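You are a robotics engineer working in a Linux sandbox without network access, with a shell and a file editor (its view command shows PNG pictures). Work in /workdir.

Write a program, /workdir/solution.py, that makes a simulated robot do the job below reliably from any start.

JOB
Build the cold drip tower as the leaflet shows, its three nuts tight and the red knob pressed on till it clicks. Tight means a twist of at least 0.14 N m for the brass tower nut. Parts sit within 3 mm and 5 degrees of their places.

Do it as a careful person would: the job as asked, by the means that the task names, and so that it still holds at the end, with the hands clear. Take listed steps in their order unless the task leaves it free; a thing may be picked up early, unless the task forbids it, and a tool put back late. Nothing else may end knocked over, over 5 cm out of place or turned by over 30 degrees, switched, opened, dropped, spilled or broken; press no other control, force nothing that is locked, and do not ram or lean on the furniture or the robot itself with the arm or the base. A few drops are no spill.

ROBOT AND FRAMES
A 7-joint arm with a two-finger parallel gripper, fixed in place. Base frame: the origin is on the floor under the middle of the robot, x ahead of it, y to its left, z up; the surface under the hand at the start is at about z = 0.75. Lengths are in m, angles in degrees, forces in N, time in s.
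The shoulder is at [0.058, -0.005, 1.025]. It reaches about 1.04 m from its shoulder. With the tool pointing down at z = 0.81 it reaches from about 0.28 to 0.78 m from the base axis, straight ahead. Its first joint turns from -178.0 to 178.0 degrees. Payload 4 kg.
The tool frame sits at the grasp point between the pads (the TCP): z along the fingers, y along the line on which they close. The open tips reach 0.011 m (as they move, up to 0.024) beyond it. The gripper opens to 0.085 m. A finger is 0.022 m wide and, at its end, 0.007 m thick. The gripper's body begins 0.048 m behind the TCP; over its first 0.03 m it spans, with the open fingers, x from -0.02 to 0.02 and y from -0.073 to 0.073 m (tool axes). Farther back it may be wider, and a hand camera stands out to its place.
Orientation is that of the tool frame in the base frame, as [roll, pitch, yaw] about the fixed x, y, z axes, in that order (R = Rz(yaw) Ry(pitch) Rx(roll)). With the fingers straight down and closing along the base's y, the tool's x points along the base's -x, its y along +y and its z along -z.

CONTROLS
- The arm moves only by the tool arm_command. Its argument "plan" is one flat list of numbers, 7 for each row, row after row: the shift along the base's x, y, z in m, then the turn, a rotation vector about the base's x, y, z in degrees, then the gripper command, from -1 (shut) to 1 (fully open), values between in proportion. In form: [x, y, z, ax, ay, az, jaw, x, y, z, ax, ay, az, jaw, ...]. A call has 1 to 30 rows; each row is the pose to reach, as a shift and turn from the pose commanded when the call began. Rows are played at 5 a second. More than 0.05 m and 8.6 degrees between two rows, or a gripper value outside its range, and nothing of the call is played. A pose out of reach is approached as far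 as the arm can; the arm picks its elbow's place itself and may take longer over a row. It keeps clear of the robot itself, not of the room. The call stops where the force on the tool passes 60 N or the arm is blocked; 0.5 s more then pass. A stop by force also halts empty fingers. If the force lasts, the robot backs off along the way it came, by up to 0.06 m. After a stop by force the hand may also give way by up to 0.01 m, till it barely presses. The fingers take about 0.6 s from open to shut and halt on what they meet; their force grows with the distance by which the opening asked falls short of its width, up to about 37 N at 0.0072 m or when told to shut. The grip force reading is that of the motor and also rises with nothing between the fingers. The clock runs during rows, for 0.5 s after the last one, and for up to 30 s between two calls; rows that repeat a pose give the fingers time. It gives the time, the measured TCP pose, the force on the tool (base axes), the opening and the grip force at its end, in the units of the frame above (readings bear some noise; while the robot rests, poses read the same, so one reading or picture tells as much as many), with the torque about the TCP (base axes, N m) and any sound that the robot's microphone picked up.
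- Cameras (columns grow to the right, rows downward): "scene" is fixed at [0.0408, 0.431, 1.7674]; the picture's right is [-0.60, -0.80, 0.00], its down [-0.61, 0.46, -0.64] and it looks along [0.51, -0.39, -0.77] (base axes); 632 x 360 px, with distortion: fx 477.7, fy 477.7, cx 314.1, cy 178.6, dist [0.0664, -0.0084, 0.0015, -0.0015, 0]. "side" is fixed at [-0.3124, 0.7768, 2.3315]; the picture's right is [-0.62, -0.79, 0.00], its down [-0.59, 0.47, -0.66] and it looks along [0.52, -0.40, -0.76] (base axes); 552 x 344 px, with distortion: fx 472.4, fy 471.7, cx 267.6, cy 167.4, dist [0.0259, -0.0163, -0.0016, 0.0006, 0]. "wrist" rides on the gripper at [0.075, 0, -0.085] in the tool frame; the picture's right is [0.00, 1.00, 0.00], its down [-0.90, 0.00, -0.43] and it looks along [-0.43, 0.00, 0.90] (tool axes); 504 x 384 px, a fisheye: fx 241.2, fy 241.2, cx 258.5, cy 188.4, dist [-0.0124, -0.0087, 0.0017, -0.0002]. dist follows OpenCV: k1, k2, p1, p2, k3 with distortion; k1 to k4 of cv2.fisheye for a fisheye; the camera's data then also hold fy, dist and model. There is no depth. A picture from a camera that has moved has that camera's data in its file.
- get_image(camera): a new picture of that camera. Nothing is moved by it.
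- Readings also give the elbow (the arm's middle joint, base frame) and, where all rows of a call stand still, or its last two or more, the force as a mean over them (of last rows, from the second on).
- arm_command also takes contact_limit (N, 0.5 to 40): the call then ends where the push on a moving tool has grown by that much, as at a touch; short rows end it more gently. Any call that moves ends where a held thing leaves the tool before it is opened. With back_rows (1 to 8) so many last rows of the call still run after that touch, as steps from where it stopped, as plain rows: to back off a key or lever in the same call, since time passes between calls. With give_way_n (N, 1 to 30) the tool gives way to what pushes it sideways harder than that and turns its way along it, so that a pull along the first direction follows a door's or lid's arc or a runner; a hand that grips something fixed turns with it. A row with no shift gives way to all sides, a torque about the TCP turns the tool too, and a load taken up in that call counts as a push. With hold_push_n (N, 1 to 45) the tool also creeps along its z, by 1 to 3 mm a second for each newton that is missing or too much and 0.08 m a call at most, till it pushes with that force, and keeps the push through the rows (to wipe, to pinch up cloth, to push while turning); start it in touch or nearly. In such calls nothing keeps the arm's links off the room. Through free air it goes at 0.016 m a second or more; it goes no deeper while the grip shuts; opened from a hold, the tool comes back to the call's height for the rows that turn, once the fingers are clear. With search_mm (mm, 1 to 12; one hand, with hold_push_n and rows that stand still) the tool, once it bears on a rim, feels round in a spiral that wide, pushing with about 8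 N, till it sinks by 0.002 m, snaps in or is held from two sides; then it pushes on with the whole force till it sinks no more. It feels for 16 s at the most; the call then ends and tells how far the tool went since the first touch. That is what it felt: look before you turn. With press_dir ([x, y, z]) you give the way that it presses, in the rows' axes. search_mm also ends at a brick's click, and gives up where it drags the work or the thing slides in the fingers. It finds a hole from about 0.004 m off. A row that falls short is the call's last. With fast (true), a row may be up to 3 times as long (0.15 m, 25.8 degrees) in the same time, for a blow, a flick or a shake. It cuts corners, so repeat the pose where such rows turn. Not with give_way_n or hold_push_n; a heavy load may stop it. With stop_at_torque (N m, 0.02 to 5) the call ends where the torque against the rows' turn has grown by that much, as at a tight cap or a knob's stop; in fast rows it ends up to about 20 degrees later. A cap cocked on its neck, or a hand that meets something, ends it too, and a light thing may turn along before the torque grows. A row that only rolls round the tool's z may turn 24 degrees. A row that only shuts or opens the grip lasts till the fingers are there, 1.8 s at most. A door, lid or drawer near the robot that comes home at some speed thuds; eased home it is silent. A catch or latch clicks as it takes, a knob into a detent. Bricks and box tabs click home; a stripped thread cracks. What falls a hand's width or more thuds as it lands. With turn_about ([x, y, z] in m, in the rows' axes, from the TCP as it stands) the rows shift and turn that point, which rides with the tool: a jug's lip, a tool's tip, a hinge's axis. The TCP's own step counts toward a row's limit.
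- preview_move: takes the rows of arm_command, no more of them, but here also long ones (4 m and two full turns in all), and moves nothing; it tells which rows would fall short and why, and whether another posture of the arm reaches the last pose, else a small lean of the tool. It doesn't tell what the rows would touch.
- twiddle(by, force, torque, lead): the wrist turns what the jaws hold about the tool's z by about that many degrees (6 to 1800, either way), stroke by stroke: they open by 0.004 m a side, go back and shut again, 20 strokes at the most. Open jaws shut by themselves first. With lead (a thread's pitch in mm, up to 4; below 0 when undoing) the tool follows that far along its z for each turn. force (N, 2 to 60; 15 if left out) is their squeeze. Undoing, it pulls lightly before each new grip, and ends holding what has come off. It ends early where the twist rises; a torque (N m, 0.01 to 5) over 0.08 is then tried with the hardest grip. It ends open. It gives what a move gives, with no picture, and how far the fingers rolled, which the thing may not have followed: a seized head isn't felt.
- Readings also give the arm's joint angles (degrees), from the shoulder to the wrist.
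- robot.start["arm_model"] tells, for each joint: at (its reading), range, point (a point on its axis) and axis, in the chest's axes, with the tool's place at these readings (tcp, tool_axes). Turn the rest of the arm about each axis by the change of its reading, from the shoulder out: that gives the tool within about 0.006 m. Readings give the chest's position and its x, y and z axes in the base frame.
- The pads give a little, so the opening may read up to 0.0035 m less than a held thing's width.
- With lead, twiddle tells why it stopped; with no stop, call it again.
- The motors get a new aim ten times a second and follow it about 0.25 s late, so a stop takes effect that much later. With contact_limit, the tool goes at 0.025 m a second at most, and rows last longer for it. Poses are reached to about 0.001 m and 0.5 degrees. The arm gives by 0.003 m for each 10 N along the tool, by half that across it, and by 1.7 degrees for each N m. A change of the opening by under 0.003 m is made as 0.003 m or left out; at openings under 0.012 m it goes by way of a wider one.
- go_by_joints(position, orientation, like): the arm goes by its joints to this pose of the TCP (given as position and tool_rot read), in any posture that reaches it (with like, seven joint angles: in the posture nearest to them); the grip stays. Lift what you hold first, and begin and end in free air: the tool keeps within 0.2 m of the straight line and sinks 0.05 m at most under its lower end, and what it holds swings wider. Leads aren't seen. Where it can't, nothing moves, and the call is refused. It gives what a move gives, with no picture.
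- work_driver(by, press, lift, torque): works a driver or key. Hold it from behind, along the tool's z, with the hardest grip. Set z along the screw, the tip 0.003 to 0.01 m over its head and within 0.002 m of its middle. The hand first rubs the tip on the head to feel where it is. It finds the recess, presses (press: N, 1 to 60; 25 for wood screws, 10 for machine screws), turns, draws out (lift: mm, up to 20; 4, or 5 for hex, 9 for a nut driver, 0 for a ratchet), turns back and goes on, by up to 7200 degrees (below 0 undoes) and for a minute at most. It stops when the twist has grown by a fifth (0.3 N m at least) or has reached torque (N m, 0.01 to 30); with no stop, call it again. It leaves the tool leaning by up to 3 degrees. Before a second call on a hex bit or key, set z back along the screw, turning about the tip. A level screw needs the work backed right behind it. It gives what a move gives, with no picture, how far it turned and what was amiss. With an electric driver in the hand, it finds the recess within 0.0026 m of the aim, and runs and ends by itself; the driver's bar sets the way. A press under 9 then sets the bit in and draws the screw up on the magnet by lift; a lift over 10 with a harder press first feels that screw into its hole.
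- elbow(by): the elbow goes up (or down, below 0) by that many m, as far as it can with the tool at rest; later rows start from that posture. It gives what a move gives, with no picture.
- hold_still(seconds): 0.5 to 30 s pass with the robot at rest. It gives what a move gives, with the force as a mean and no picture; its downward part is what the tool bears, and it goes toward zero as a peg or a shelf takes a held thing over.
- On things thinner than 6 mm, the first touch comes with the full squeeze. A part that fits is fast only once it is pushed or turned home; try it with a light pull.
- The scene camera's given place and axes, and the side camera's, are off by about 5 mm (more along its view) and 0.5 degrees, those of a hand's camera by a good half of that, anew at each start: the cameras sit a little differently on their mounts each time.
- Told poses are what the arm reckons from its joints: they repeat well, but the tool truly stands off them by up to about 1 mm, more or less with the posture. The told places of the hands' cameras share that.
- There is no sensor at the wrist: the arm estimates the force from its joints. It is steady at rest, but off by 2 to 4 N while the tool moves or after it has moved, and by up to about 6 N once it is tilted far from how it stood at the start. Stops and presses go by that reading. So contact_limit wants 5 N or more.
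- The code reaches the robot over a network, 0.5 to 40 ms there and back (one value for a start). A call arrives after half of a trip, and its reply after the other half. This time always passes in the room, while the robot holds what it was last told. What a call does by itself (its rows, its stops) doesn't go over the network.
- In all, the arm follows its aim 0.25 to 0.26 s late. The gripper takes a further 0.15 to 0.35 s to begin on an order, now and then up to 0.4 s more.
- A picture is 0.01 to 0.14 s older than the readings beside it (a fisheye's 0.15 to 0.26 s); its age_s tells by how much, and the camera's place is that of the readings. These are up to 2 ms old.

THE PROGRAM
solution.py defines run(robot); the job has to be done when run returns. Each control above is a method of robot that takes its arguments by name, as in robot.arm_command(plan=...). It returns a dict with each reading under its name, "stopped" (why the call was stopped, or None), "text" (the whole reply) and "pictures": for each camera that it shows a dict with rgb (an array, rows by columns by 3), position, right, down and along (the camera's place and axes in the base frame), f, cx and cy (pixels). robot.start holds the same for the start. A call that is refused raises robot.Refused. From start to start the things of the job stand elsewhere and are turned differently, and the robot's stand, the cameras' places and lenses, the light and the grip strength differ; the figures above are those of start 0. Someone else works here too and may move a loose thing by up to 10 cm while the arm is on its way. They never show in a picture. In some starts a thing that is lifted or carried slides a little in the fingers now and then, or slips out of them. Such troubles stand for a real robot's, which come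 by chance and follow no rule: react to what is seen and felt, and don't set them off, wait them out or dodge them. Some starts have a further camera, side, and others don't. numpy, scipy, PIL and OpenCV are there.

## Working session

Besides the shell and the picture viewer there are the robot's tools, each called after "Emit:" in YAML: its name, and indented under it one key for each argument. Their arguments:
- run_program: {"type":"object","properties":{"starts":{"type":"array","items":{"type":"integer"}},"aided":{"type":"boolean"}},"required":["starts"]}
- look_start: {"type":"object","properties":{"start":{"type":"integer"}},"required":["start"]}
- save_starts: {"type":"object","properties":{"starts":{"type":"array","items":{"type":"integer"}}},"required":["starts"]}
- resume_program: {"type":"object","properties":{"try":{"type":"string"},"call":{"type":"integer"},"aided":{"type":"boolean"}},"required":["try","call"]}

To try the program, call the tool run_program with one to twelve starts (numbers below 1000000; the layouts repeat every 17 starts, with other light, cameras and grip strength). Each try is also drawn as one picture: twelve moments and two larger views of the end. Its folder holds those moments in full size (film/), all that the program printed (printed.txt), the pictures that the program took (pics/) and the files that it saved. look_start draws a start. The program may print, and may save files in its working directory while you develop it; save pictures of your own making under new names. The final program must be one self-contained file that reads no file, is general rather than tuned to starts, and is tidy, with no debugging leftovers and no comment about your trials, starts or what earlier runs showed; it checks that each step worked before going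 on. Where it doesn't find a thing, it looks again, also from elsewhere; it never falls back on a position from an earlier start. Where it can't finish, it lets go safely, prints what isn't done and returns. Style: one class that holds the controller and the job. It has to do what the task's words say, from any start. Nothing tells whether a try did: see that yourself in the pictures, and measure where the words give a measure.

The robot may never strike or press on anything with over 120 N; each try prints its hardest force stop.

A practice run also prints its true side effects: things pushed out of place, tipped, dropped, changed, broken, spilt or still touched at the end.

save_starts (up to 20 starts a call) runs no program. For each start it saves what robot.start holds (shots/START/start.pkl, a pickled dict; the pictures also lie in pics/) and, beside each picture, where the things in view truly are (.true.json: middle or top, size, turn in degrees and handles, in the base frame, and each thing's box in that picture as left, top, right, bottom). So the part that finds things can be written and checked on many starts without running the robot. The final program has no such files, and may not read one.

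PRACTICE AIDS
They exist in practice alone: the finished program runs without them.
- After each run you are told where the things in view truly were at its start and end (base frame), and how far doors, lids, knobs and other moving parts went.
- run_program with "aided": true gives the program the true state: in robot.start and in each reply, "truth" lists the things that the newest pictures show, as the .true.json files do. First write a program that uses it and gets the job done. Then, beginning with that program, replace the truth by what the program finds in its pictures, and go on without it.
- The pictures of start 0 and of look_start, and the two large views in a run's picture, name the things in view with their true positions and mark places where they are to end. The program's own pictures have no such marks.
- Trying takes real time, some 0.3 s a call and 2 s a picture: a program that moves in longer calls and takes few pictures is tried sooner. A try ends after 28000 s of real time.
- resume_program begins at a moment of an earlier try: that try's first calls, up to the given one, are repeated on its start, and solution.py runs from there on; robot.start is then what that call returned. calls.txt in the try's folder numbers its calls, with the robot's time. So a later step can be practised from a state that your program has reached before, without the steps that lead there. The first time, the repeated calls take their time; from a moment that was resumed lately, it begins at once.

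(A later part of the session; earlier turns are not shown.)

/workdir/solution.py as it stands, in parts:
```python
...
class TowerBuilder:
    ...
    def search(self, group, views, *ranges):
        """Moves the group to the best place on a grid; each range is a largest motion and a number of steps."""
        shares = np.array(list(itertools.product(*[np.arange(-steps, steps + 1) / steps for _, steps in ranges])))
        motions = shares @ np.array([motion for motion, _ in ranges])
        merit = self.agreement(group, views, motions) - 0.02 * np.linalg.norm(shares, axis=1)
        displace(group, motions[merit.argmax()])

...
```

View /workdir/tmp/ends.png

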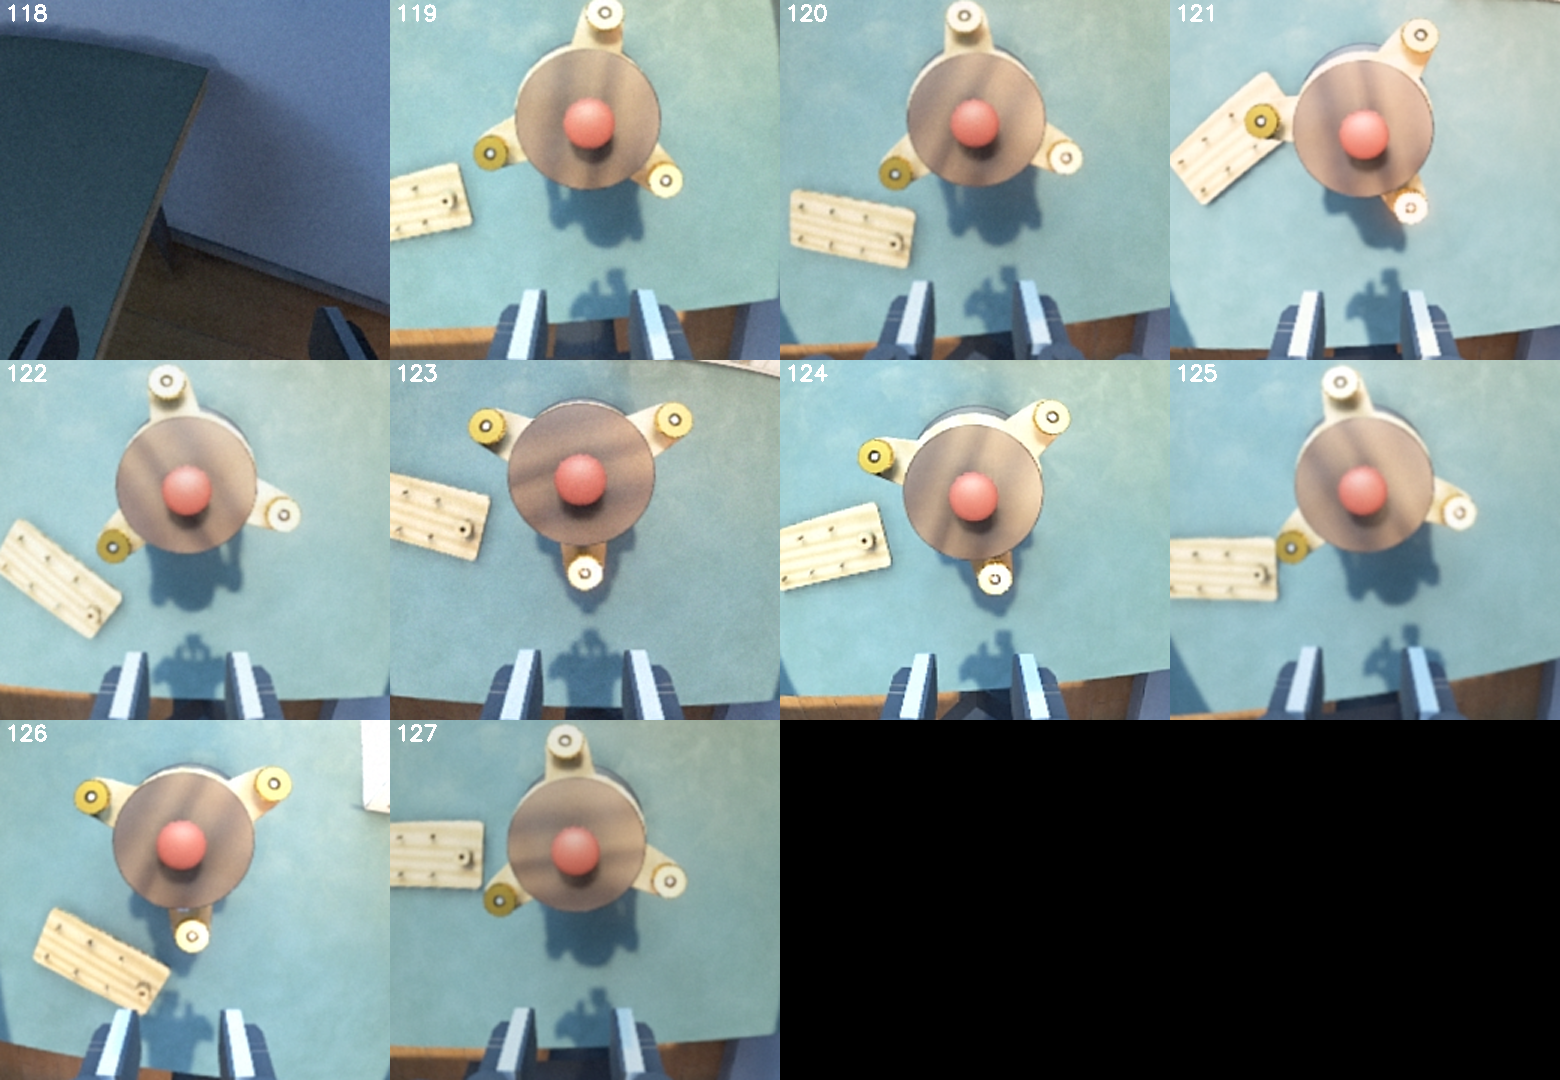

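```bash
cd /workdir && cat src/36_fallen.py; sed -n 1,128p src/10_parts.py
```

```text
    # ------------------------------------------------------------------ finding what has fallen

    def changed_places(self, overview):
        """Where the fixed camera's picture differs most from all that it showed before the mishap."""
        change = np.min([np.linalg.norm(overview - other, axis=2) for other in (self.first.overview, *self.before)], 0)
        camera = self.robot.start["pictures"]["scene"]
        rays = (MAP + UP * (TABLE + 0.01) - camera["position"]) @ axes_of(camera)
        flat = rays[..., :2] / rays[..., 2:]
        flat *= 1 + camera["dist"][0] * span(flat)[..., None] ** 2
        pixels = flat * camera["f"] + (camera["cx"], camera["cy"])
        likely = cv2.GaussianBlur(lookup(np.float32(np.minimum(change, 0.4)), pixels), (0, 0), 4) * self.top
        likely *= (likely > LEAST_CHANGE) & (self.first.bare > 0)
        if self.upset:
            likely *= np.clip(1.2 - span(MAP - self.upset.p) / FALL_RANGE, 0.3, 1)
        self.paint(likely, self.columns([self.base, self.rack]), 0, 0)
        self.paint(likely, [(*self.base.p[:2], 0, 0)], 0.04, 0)
        return [MAP[cell] for cell in self.peaks(likely.copy(), 5, 0.05) if likely[cell] > 0]

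    def sweep(self, part, spot, views, floor, tilt, headings=None):
        """A part that rests at this tilt on this floor, in the place near a spot and with the heading that fit best."""
        size = int((np.hypot(part.radius, part.height / 2) + 0.012) / MM)
        if headings is None:
            headings = np.arange(0, 360 if 0 < tilt < 180 else 120 if part.three_armed else 1, 250 // size)
        things = [resting(part, spot, floor, tilt, heading) for heading in headings]
        middle, outline = middle_of(things[0]), own_outline(things[0])
        p, R = np.array([thing.p for thing in things]), np.array([thing.R for thing in things])
        steps = np.arange(-size - SWEEP_REACH, size + SWEEP_REACH + 1) * MM
        plane = middle + np.stack(np.meshgrid(steps, steps, [0.0]), -1)[:, :, 0]
        total, count = np.zeros((len(things), 2 * SWEEP_REACH + 1, 2 * SWEEP_REACH + 1)), np.full(len(things), 6)
        for view in views:
            pixels = project(view, plane)
            field = edge_field(lookup(view.image, pixels), lookup(view.mask, pixels, cv2.INTER_NEAREST) == 2)
            points, _, _, facing = trace(view, outline, p, R)
            rays = np.array([points, points + 0.1 * MM * outline[:, 3:6] @ np.swapaxes(R, 1, 2)]) - view.eye
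            here, ahead = view.eye - middle + rays * (middle - view.eye)[2] / rays[..., 2:]
            cells = np.clip(np.round(here / MM).astype(int) + size, 0, 2 * size)
            waves = level(2 * bearing(ahead - here) + 180)[..., :2] * facing[..., None]
            for i in range(len(things)):
                figure = np.zeros((2 * size + 1, 2 * size + 1, 2), np.float32)
                np.add.at(figure, (cells[i, :, 1], cells[i, :, 0]), waves[i])
                total[i] += cv2.matchTemplate(field, cv2.GaussianBlur(figure, (0, 0), 0.7), cv2.TM_CCORR)
            count += facing.sum(1)
        best, row, column = np.unravel_index((total / count[:, None, None]).argmax(), total.shape)
        things[best].p += np.array([column - SWEEP_REACH, row - SWEEP_REACH, 0]) * MM
        self.fit([[things[best]]], views, ON_TABLE)
        return things[best]

    def leaning(self, thing, views):
        """The same thing fitted at any height and slant, by ever finer random steps about its middle."""
        thing, chance = Record(**vars(thing)), np.random.default_rng(0)
        for scale in np.geomspace(3, 0.3, 6):
            motions = np.vstack([np.zeros(6), chance.normal(0, scale, (200, 6)) @ ANY_WAY])
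            motions[:, :3] -= np.cross(np.radians(motions[:, 3:]), middle_of(thing) - thing.p)
            displace([thing], motions[self.agreement([thing], views, motions).argmax()])
        self.fit([[thing]], views, ANY_WAY)
        thing.p = thing.p + UP * max(TABLE - floor_of(thing), 0)
        return thing

    def has_strayed(self, thing):
        """Whether no part of this kind stood at its place at first."""
        return all(span(first.p - middle_of(thing)) > 8 * MM for first in self.first.things if first.kind is thing.kind)

    def is_foreign(self, thing):
        """Whether it is at a place that something other than a part of the tower has taken up from the first."""
        return not lookup(self.first.bare, cell_of(middle_of(thing))[None, None], cv2.INTER_NEAREST).item()

    def readings(self, part, spot, views):
        """Each way in which a part may rest near a spot, on the table, the rack or the base, with its merit.

        It counts against a reading if it runs along edges that were there from the first and are not the part's own."""
        floors = [TABLE] + [TABLE + thing.kind.solids[0, 3] for thing in (self.rack, self.base)
                            if span(thing.p - spot) < thing.kind.radius + SWEEP_REACH * MM]
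        columns, found = self.columns(), []
        for floor, tilt in itertools.product(floors, (0, *part.tilts)):
            flat = self.sweep(part, spot, views, floor, tilt)
            touches = any(np.any(span(columns - own) < columns[:, 2] + own[2]) for own in columns_of(flat))
            if touches or floor == TABLE:
                found.append((flat, -UPTURNED_ALLOWANCE * (tilt == 180)))
            if touches:
                found.append((self.leaning(flat, views), LEANING_DOUBT))
        for thing, doubt in found:
            x, y, z = middle_of(thing)
            if self.has_strayed(thing):
                doubt += 1.5 * max(self.agreement([thing], self.nearest(self.first.views, spot))[0] - 0.2, 0)
            thing.merit = self.merit(thing, views) - doubt
            inside = (span(columns[:, :2] - (x, y)) < columns[:, 2]) & (z < columns[:, 3] + 2 * MM)
            if not inside.any() and not self.is_foreign(thing):
                yield thing

    def look_for(self, parts, spot):
        """Looks closely at a spot for any of these parts; a sure find is noted, and an unsure one is returned."""
        views = self.views_round(spot, max(part.height for part in parts))
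        for view in views:
            for pixel in project(view, self.rack.p + RACK.outline[:, :3] @ self.rack.R.T):
                cv2.circle(view.mask, pixel.round().astype(int).tolist(), 2, 1, -1)
        found = [thing for part in parts for thing in self.readings(part, spot, views)] if len(views) > 1 else []
        found = [thing for thing in found if thing.merit > max(
            thing.kind.least_merit, FALLEN_MERIT - 0.1 * (tilt_of(thing) < 2))]
        found = sorted(found, key=lambda thing: -thing.merit)[:1]
        self.things += [thing for thing in found if thing.merit > SURE_MERIT]
        return [thing for thing in found if thing.merit <= SURE_MERIT]

    def look_again(self, thing):
        self.forget(thing)
        return [] if self.is_foreign(thing) else self.look_for([thing.kind], middle_of(thing))

    def look_in_seat(self, fallen):
        """Looks whether a part that fell over its place sits in it, or stands on the shelf beside it.

        A nut or the knob would still be loose, and does not count."""
        task = self.steps_left()[0]
        goal = self.seat_of(task)
        if fallen.kind is task.kind and task.kind not in (NUT, KNOB) and span(fallen.p - goal.p) < 0.04:
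            found, views = [thing_at(task.kind, goal.p, goal.R)], [self.look_down_on(self.base.p)]
            self.align(found, views, 2 * MM)
            if task.on is SHELF:
                views += self.views_of_tower()
                found.append(self.sweep(task.kind, goal.p, views, task.entry, 0))
            thing = max(found, key=lambda thing: self.merit(thing, views))
            if self.merit(thing, views) > (CLOSE_MERIT if thing.stray else FALLEN_MERIT):
                thing.placed = not thing.stray
                self.things.append(thing)

    def find_fallen(self, overview):
        """Looks again at the stray parts, then for those that are missing wherever the table has changed.

        A part that was dropped and seems to stand again may yet turn out to lie."""
        doubtful = [thing for thing in self.things if thing.stray and not thing.placed]
        if self.upset and self.upset.kind in ON_THE_TABLE and self.upset.kind.tilts:
            doubtful += [thing for thing in self.loose(self.upset.kind) if not thing.stray and self.has_strayed(thing)]
        unsure = sum(map(self.look_again, doubtful), [])
        if self.upset and self.missing(self.upset.kind):
            self.look_in_seat(self.upset)
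        spots = self.changed_places(overview)
        if self.upset:
            spots.insert(2, middle_of(self.upset))
        for spot in spots:
            wanted = list(filter(self.missing, [PILLAR, NEEDLE, *ON_THE_TABLE]))
            if wanted:
                unsure += self.look_for(wanted, spot)
        for thing in sorted(unsure, key=lambda thing: -thing.merit):
            apart = all(span(middle_of(thing) - middle_of(other)) > 0.015 for other in self.things)
            if apart and self.missing(thing.kind):
                self.things.append(thing)
        if self.upset and self.missing(self.upset.kind):
            raise RuntimeError("the %s that fell is not to be seen" % self.upset.kind.name)
        self.upset = None
ROD_CIRCLE = 0.062
LEAST_MERIT, CLOSE_MERIT, FALLEN_MERIT, SURE_MERIT = 0.25, 0.35, 0.4, 0.55
THIRDS = np.array([0.0, 120.0, 240.0])
ROD_SPOTS = ROD_CIRCLE / MM * level(THIRDS)[:, :2]


def kind(name, count, solids, outline, rings=(), face=None, tint=None, grip=(0, 0, 0), least_merit=LEAST_MERIT, **more):
    """A kind of part; sizes in mm, from the middle of its foot.

    solids: upright cylinders (x, y, radius, top) that contain it. outline: the edges that it shows.
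    rings: the circles (radius, height) by which it is first found. face: points that show its tint.
    grip: the width between the pads, their height, and how far the fingertips reach past that.
    least_merit: how well it must match to count as found."""
    solids = np.array(solids, float) * MM
    width, grip_height, grip_depth = np.array(grip) * MM
    return Record(**{
        "name": name, "count": count, "solids": solids, "outline": np.vstack(outline), "rings": np.array(rings) * MM,
        "face": face, "tint": tint, "width": width, "grip_height": grip_height, "grip_depth": grip_depth,
        "height": solids[:, 3].max(), "radius": (span(solids) + solids[:, 2]).max(), "stands_at": TABLE,
        "glass": False, "three_armed": False, "turns": np.arange(0, 360, 5.0),
        "tint_spread": (0.28, 0.12, 0.14), "least_merit": least_merit, "flanks": [], "tilts": (), **more})


def may_topple(part, tilts, holds, flanks):
    """Adds to a kind the tilts at which it can lie, the heights at which it is then held, and its outline so.

    One that cannot be stood up at once is first laid on its side; a flat one is set on its edge, and tips upright."""
    part.tilts, part.holds, part.flanks = tilts, np.array(holds) * MM, flanks
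    part.halfway = min((*tilts, 65), key=lambda tilt: abs(tilt - 90))


def thing_at(part, p, R=np.eye(3), stray=False):
    """A thing of this kind; a stray one has been found after a fall."""
    return Record(kind=part, p=p, R=R, placed=False, stray=stray, merit=0)


def shelf_outline():
    arm = np.vstack([
        circle(44, 12, angles=np.arange(26, 95, 5.2)), circle(3.7, 12, (62, 0)),
        circle(13, 12, (62, 0), np.arange(-75, 76, 15)),
        [np.r_[np.array([x, side * (19.2 - x / 10), 12]) * MM, unit(np.array([10, -side, 0])), 0, 0, 0, 0]
         for x in (47, 52, 57) for side in (-1, 1)]])
    return [circle(24.3, 12)] + [turned(arm, turn(UP * angle)) for angle in THIRDS]


BASE = kind("base", 1, [(0, 0, 80, 16), (0, 0, 38, 22)] + [(*spot, 3, 254) for spot in ROD_SPOTS],
            [circle(79.4, 15), circle(33.1, 20.7), circle(38.1, 20.7)]
            + [row for spot in ROD_SPOTS for row in (wall(2.75, 30, 251, spot, 9), circle(2.35, 254, spot))],
            [(79.4, 15), (33.1, 20), (38.1, 20)], three_armed=True)
SHELF = kind("shelf", 2, [(0, 0, 44, 12)] + [(*spot * k, 13.5, 12) for spot in ROD_SPOTS for k in (0.75, 1)],
             shelf_outline(), [(24.3, 12), (44, 12)], grip=(20, 10, 7), least_merit=0.5, three_armed=True, turns=THIRDS)
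PILLAR = kind("pillar", 6, [(0, 0, 9, 100)],
              [circle(8.8, 100), circle(3.4, 100), wall(8.7, 10, 95, spacing=9), circle(8.7, 0, solid=True)],
              [(8.8, 100), (3.4, 100)], grip=(17.5, 88, 14), least_merit=0.36, stands_at=TABLE + 0.01)
CARAFE = kind("carafe", 1, [(0, 0, 31.7, 62), (0, 0, 26, 70)],
              [circle(25.9, 70), circle(23.2, 70), circle(31.9, 51), circle(31.9, 38)],
              [(25.9, 70), (31.9, 51), (31.9, 38)], circle(31.5, 44), (-0.33, 0.13, 0.03), (63, 50, 14), glass=True)
FUNNEL = kind("funnel", 1, [(0, 0, 28, 17)], [circle(28.1, 17)],
              [(28.1, 17)], circle(20, 15), (-0.16, 0.7, 0.47), (56, 14.7, 6), 0.4)
DISH = kind("dish", 1, [(0, 0, 30.5, 14.5)], [circle(30.5, 14.5)],
            [(30.5, 14.5)], circle(14, 6), (0.5, 0.14, 0.04), (60, 11, 7), 0.45)
LID = kind("lid", 1, [(0, 0, 31, 16)], [circle(31.1, 16), circle(3.9, 16)],
           [(31.1, 16), (3.9, 16)], circle(18, 16), (-0.1, 0.31, 0.24), (63, 13, 5), 0.38)
AMBER = kind("amber glass", 1, [(0, 0, 28, 62)], [circle(28, 62), circle(25.2, 62), circle(28, 14), wall(28, 20, 56)],
             [(28, 62), (28, 14)], circle(15, 30), (-0.28, 0.29, 0.4), (55, 50, 12), glass=True)
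BLUE = kind("blue glass", 1, [(0, 0, 31.9, 78)],
            [circle(31.9, 78), circle(29, 78), circle(31.6, 14), wall(31.6, 20, 72), circle(7.9, 19.6)],
            [(31.6, 78), (31.6, 14)], circle(18, 40), (-0.13, -0.17, -0.3), (63.5, 64, 12), 0.15, glass=True)
FILTER = kind("filter", 1, [(0, 0, 19.5, 4), (0, 0, 5.6, 54)],
              [circle(19.4, 4), circle(5.4, 54, angles=np.arange(0, 360, 12)), wall(1.8, 14, 42, spacing=4)],
              [(19.4, 4), (5.4, 54)], circle(12, 4), (0.08, 0.08, -0.05), (11.5, 50, 7))
NUT = kind("nut", 3, [(0, 0, 10.5, 14.8)], [circle(10.5, 14.8), circle(3.2, 14.8), wall(10.5, 6, 12)],
           [(10.5, 12)], circle(6.8, 14.8), (0, 0.2, 0.42), (21, 11.5, 8), 0.32, tint_spread=(0.28, 0.12, 0.3))
KNOB = kind("knob", 1, [(0, 0, 9.6, 14)], [circle(9.3, 14), circle(9.6, 0.5, solid=True), wall(9.6, 3, 10)],
            [(9.4, 12)], circle(4.5, 14), (-0.12, 0.62, 0.39), (19.3, 11.5, 8), 0.32)
NEEDLE = kind("needle", 1, [(0, 0, 3.5, 100), (0, 0, 6.5, 32)],
              [circle(3.3, 100), wall(3.4, 42, 97, spacing=5), circle(6.3, 30)],
              [], wall(0, 45, 95), (-0.55, 0.06, 0.38), (7, 92, 8), 0.15, stands_at=TABLE + 0.012)
RACK_CORNERS = [(-70, -45), (120, -45), (120, 45), (-70, 45)]
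RACK = kind("rack", 1, [(x, y, 27, 10) for x in range(-50, 101, 25) for y in (-25, 25)]
            + [(x, y, 5, 35) for x in (-50, 0, 50) for y in (-26, 26)] + [(98, 0, 12, 28)],
            [border(RACK_CORNERS, 10), border(RACK_CORNERS, 0, solid=True), circle(11, 26, (98, 0))])
ROD = kind("rod", 3, [(0, 0, 3, 254)], [wall(2.75, 30, 251)], grip=(6, 50, 16), turns=np.zeros(1))
LOOKALIKES = [[SHELF], [CARAFE, FUNNEL, DISH, LID, AMBER, BLUE], [FILTER, NUT, KNOB]]
ON_THE_TABLE = sum(LOOKALIKES, [])
LOOSE_FITS = [CARAFE, FUNNEL, AMBER, FILTER, DISH, BLUE, LID]
SHALLOW_FITS = [FUNNEL, DISH]
NEEDLE_SPOT = 0.098

may_topple(PILLAR, (90,), (55, 70, 88), drum(8.7, 0, 100))
may_topple(CARAFE, (90,), (40, 50), drum(31.9, 38, 51) + drum(31.7, 0, 60)[:2] + [circle(25.9, 70)])
may_topple(AMBER, (90,), (40, 50), drum(28, 14, 62) + drum(23, 0, 14)[:2])
may_topple(BLUE, (90,), (50, 64), drum(31.7, 20, 78) + drum(23, 0, 20)[:2])
may_topple(FUNNEL, (180,), (0, 2, 4), drum(28, 7, 17) + drum(22.3, 0, 7)[1:2] + [circle(3.4, 0)])
may_topple(DISH, (180,), (-2, 0, 2), drum(30.3, 3, 14.5) + [circle(2.6, 0)] * 3)
may_topple(LID, (180,), (-1, 1, 3), drum(31.1, 6, 16) + drum(28.3, 0, 6)[1:2] + [circle(6.3, 0)])
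may_topple(FILTER, (105,), (48,), drum(19.2, 0, 3.5)[1:] + drum(1.6, 20, 41)[:1] + drum(5.5, 42, 54))
may_topple(NEEDLE, (92,), (55, 72, 92), drum(3.3, 34, 100) + drum(6, 17, 33) + drum(3, 2, 16)[:2])
may_topple(KNOB, (90, 180), (10, 7, 4), drum(9.6, 0, 14) + [faced(circle(4.1, 0), -1)] * 3)
may_topple(NUT, (51, 90, 180), (11, 8, 5), drum(10.5, 5, 14.8) + [
    faced(circle(3.2, 14.8), 1), *(faced(rows, -1) for rows in (circle(3.2, 0), *drum(6.5, 0, 5)[:2]))])


def step(part, on, seat, entry, leans, rod=None, offsets=(0,)):
    """A step of the leaflet: the part, what centres it, the height of its foot when home and when it first
    meets the tower, the hand's leans that suit it, and which rod it goes on, counted from the farthest."""
    return Record(kind=part, on=on, seat=TABLE + seat * MM, entry=TABLE + entry * MM, leans=leans, rod=rod,
                  offsets=np.array(offsets) * MM)


STEPS = [
    step(CARAFE, BASE, 16, 23, (-5, 0, -10, 5), offsets=(0, 4, -4)),
    step(FUNNEL, CARAFE, 79, 86, (-5, 0, -10, 5), offsets=(0, 4, -4)),
    *[step(PILLAR, BASE, 16, 254, (58, 64, 52, 70), rod) for rod in range(3)],
    step(SHELF, BASE, 116, 254, (0, 5, -5, 10, -10)),
    step(AMBER, SHELF, 114, 128, (0, 5, -5, 10), offsets=(0, 4, -4)),
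    step(FILTER, AMBER, 118, 176, (0, 4, -4)),
    step(DISH, AMBER, 173, 176, (0, 8, 15)),
    *[step(PILLAR, BASE, 128, 254, (25, 35, 45), rod) for rod in range(3)],
    step(SHELF, BASE, 228, 254, (15, 10, 20, 25)),
    *[step(NUT, BASE, 245.5, 254, (0,), rod) for rod in range(3)],
    step(BLUE, SHELF, 220, 240, (10, 0, 20, 30)),
    step(NEEDLE, BLUE, 224, 240, (0, 8, 15, 25)),
    step(LID, BLUE, 292.3, 298, (10, 0, 20)),
    step(KNOB, NEEDLE, 314.4, 324, (0, 8, 15))]

ON_TABLE = np.diag([3 * MM, 3 * MM, 0, 0, 0, 3])[[0, 1, 5]]
SHELF_PLAY = ([4 * MM, 0, 0, 0, 0, 0], 5), ([0, 4 * MM, 0, 0, 0, 0], 5), ([0, 0, 0, 0, 0, 14], 10)
```

```bash
cd /workdir && cp solution.py old/solution_052.py && python3 - <<'E'
import cv2,numpy as np
ids=[897,905,968,974,982,991,999,1008,1014,1019,1024,1120,1125,1138,1157,1166,1172,1181,1186,1191,1197,1205,1213,1265,1334,1339,1353,1362,1368,1377,1383,1388,1394,1460,1465]
import glob,re
allw=sorted(int(re.search(r'/(\d+)_w',f).group(1)) for f in glob.glob('runs/052_start118/pics/*_wrist.png'))
ids=sorted(ids+[i for i in allw if 1213<i<1265][:5])
ims=[]
for i in ids:
    im=cv2.imread(f'runs/052_start118/pics/{i}_wrist.png'); f=np.float32(im)+10
    red=cv2.GaussianBlur(np.log(f[...,2]/f[...,1]),(0,0),5); red[:40]=red[-40:]=0; red[:,:120]=red[:,-120:]=0
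    y,x=np.unravel_index(red.argmax(),red.shape)
    c=cv2.getRectSubPix(im,(80,80),(float(x),float(y))); c=np.uint8(255*(c/255.)**0.7)
    c=cv2.resize(c,(200,200),interpolation=cv2.INTER_CUBIC); cv2.putText(c,str(i),(3,15),0,0.5,(255,255,255),1); ims.append(c)
ims+=[0*ims[0]]*(-len(ims)%8)
cv2.imwrite('tmp/knob.png',np.vstack([np.hstack(ims[i:i+8]) for i in range(0,len(ims),8)]))
E
sed -n 147,212p src/10_parts.py; grep -n "decoys" src/*.py
```

```text
MAP = np.stack(np.meshgrid(np.arange(-0.4, 1.1, CELL), np.arange(-1.05, 1.05, CELL), [0.0]), -1)[:, :, 0]
PATCH = np.stack(np.meshgrid(*[np.arange(-45, 46) * CELL] * 2, [0.0]), -1)[:, :, 0]


def cell_of(points):
    return (points[..., :2] - MAP[0, 0, :2]) / CELL


def match_ring(edges, radius):
    """For each cell of the map, how well the edges run along a circle round it."""
    band, angle = np.exp(-((span(PATCH) - radius) / CELL / 0.8) ** 2), np.radians(2 * bearing(PATCH))
    return sum(cv2.filter2D(np.float32(edges[..., k]), -1, band * wave / band.sum())
               for k, wave in enumerate((np.cos(angle), np.sin(angle))))


def resting(part, spot, floor, tilt, heading):
    """A part that rests on a floor with its middle over a spot, tilted towards this heading."""
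    thing = thing_at(part, np.zeros(3), turn(UP * heading) @ turn([0, tilt, 0]), stray=True)
    thing.p = at_height(spot - middle_of(thing), floor - floor_of(thing))
    return thing


def place(p, R, rise, entry=None, support=None, around=(), slack=0.0):
    """A pose for a part's foot, with a free way this high over it.

    entry: the height at which it first meets something. around: the things that it goes into.
    slack: how far short of it the part may be let go."""
    return Record(p=p, R=R, rise=rise, entry=p[2] if entry is None else entry, support=support, around=list(around),
                  slack=slack)


def grips_from_side(thing, spot):
    """Ways to take a part that lies to a spot, with the fingertips just clear of the floor at both ends."""
    part, grips = thing.kind, []
    ends = [(thing, 0), (thing_at(part, spot.p, spot.R), spot.slack)]
    halfway = (tilt_of(thing) + tilt_of(spot)) / 2
    for more, (rank, height) in itertools.product(range(-40, 41, 10), enumerate(part.holds)):
        R, depth = aim(0, halfway + more), 12 * MM
        for end, slack in ends:
            lean = np.radians(tilt_of(end) - halfway - more)
            room = end.p[2] + height * end.R[2, 2] - floor_of(end) + slack - 2.5 * MM
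            depth = min(depth, (room - 0.011 * abs(np.sin(lean))) / max(np.cos(lean), 0.1))
        if depth > -4 * MM:
            p = UP * height - R[:, 2] * (tip_reach(part.width) - depth)
            grips.append(Record(p=p, R=R, cost=(0.5 * rank + 0.03 * abs(more)) * MM - depth))
    return grips


def grips_for(part, leans, offsets=(0,)):
    """Ways to hold a part, as TCP poses in its own frame.

    A shelf is held by its ring, and a rod with the pads facing the way that it is to be dragged."""
    spots = [(np.zeros(3), 0, 0)]
    if part is SHELF:
        spots = [(0.034 * level(60 + off), 60 + off + side, 0.1 * abs(off))
                 for off in range(-18, 19, 6) for side in (90, -90)]
    if part is ROD:
        spots = [(np.zeros(3), side + off, 0.1 * abs(off)) for off in range(-50, 51, 10) for side in (90, -90)]
    grips = []
    for (rank, lean), offset, (spot, heading, cost) in itertools.product(enumerate(leans), offsets, spots):
        R = aim(heading, lean)
        height = max(part.grip_height, 3 * MM - part.grip_depth * R[2, 2] + 0.011 * abs(R[2, 0]))
        p = spot + UP * height - R @ [offset, 0, tip_reach(part.width) - part.grip_depth]
        grips.append(Record(p=p, R=R, cost=(cost + 0.5 * rank) * MM + 0.2 * abs(offset)))
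    return grips

src/20_arm.py:9:        self.things, self.decoys, self.overviews, self.before = [], [], [], []
src/30_eye.py:209:        in_vain = sum(decoy.kind is thing.kind and span(decoy.p - thing.p) < 0.015 for decoy in self.decoys)
src/50_job.py:14:            self.decoys.append(thing)
src/50_job.py:204:                self.decoys.append(thing)
```

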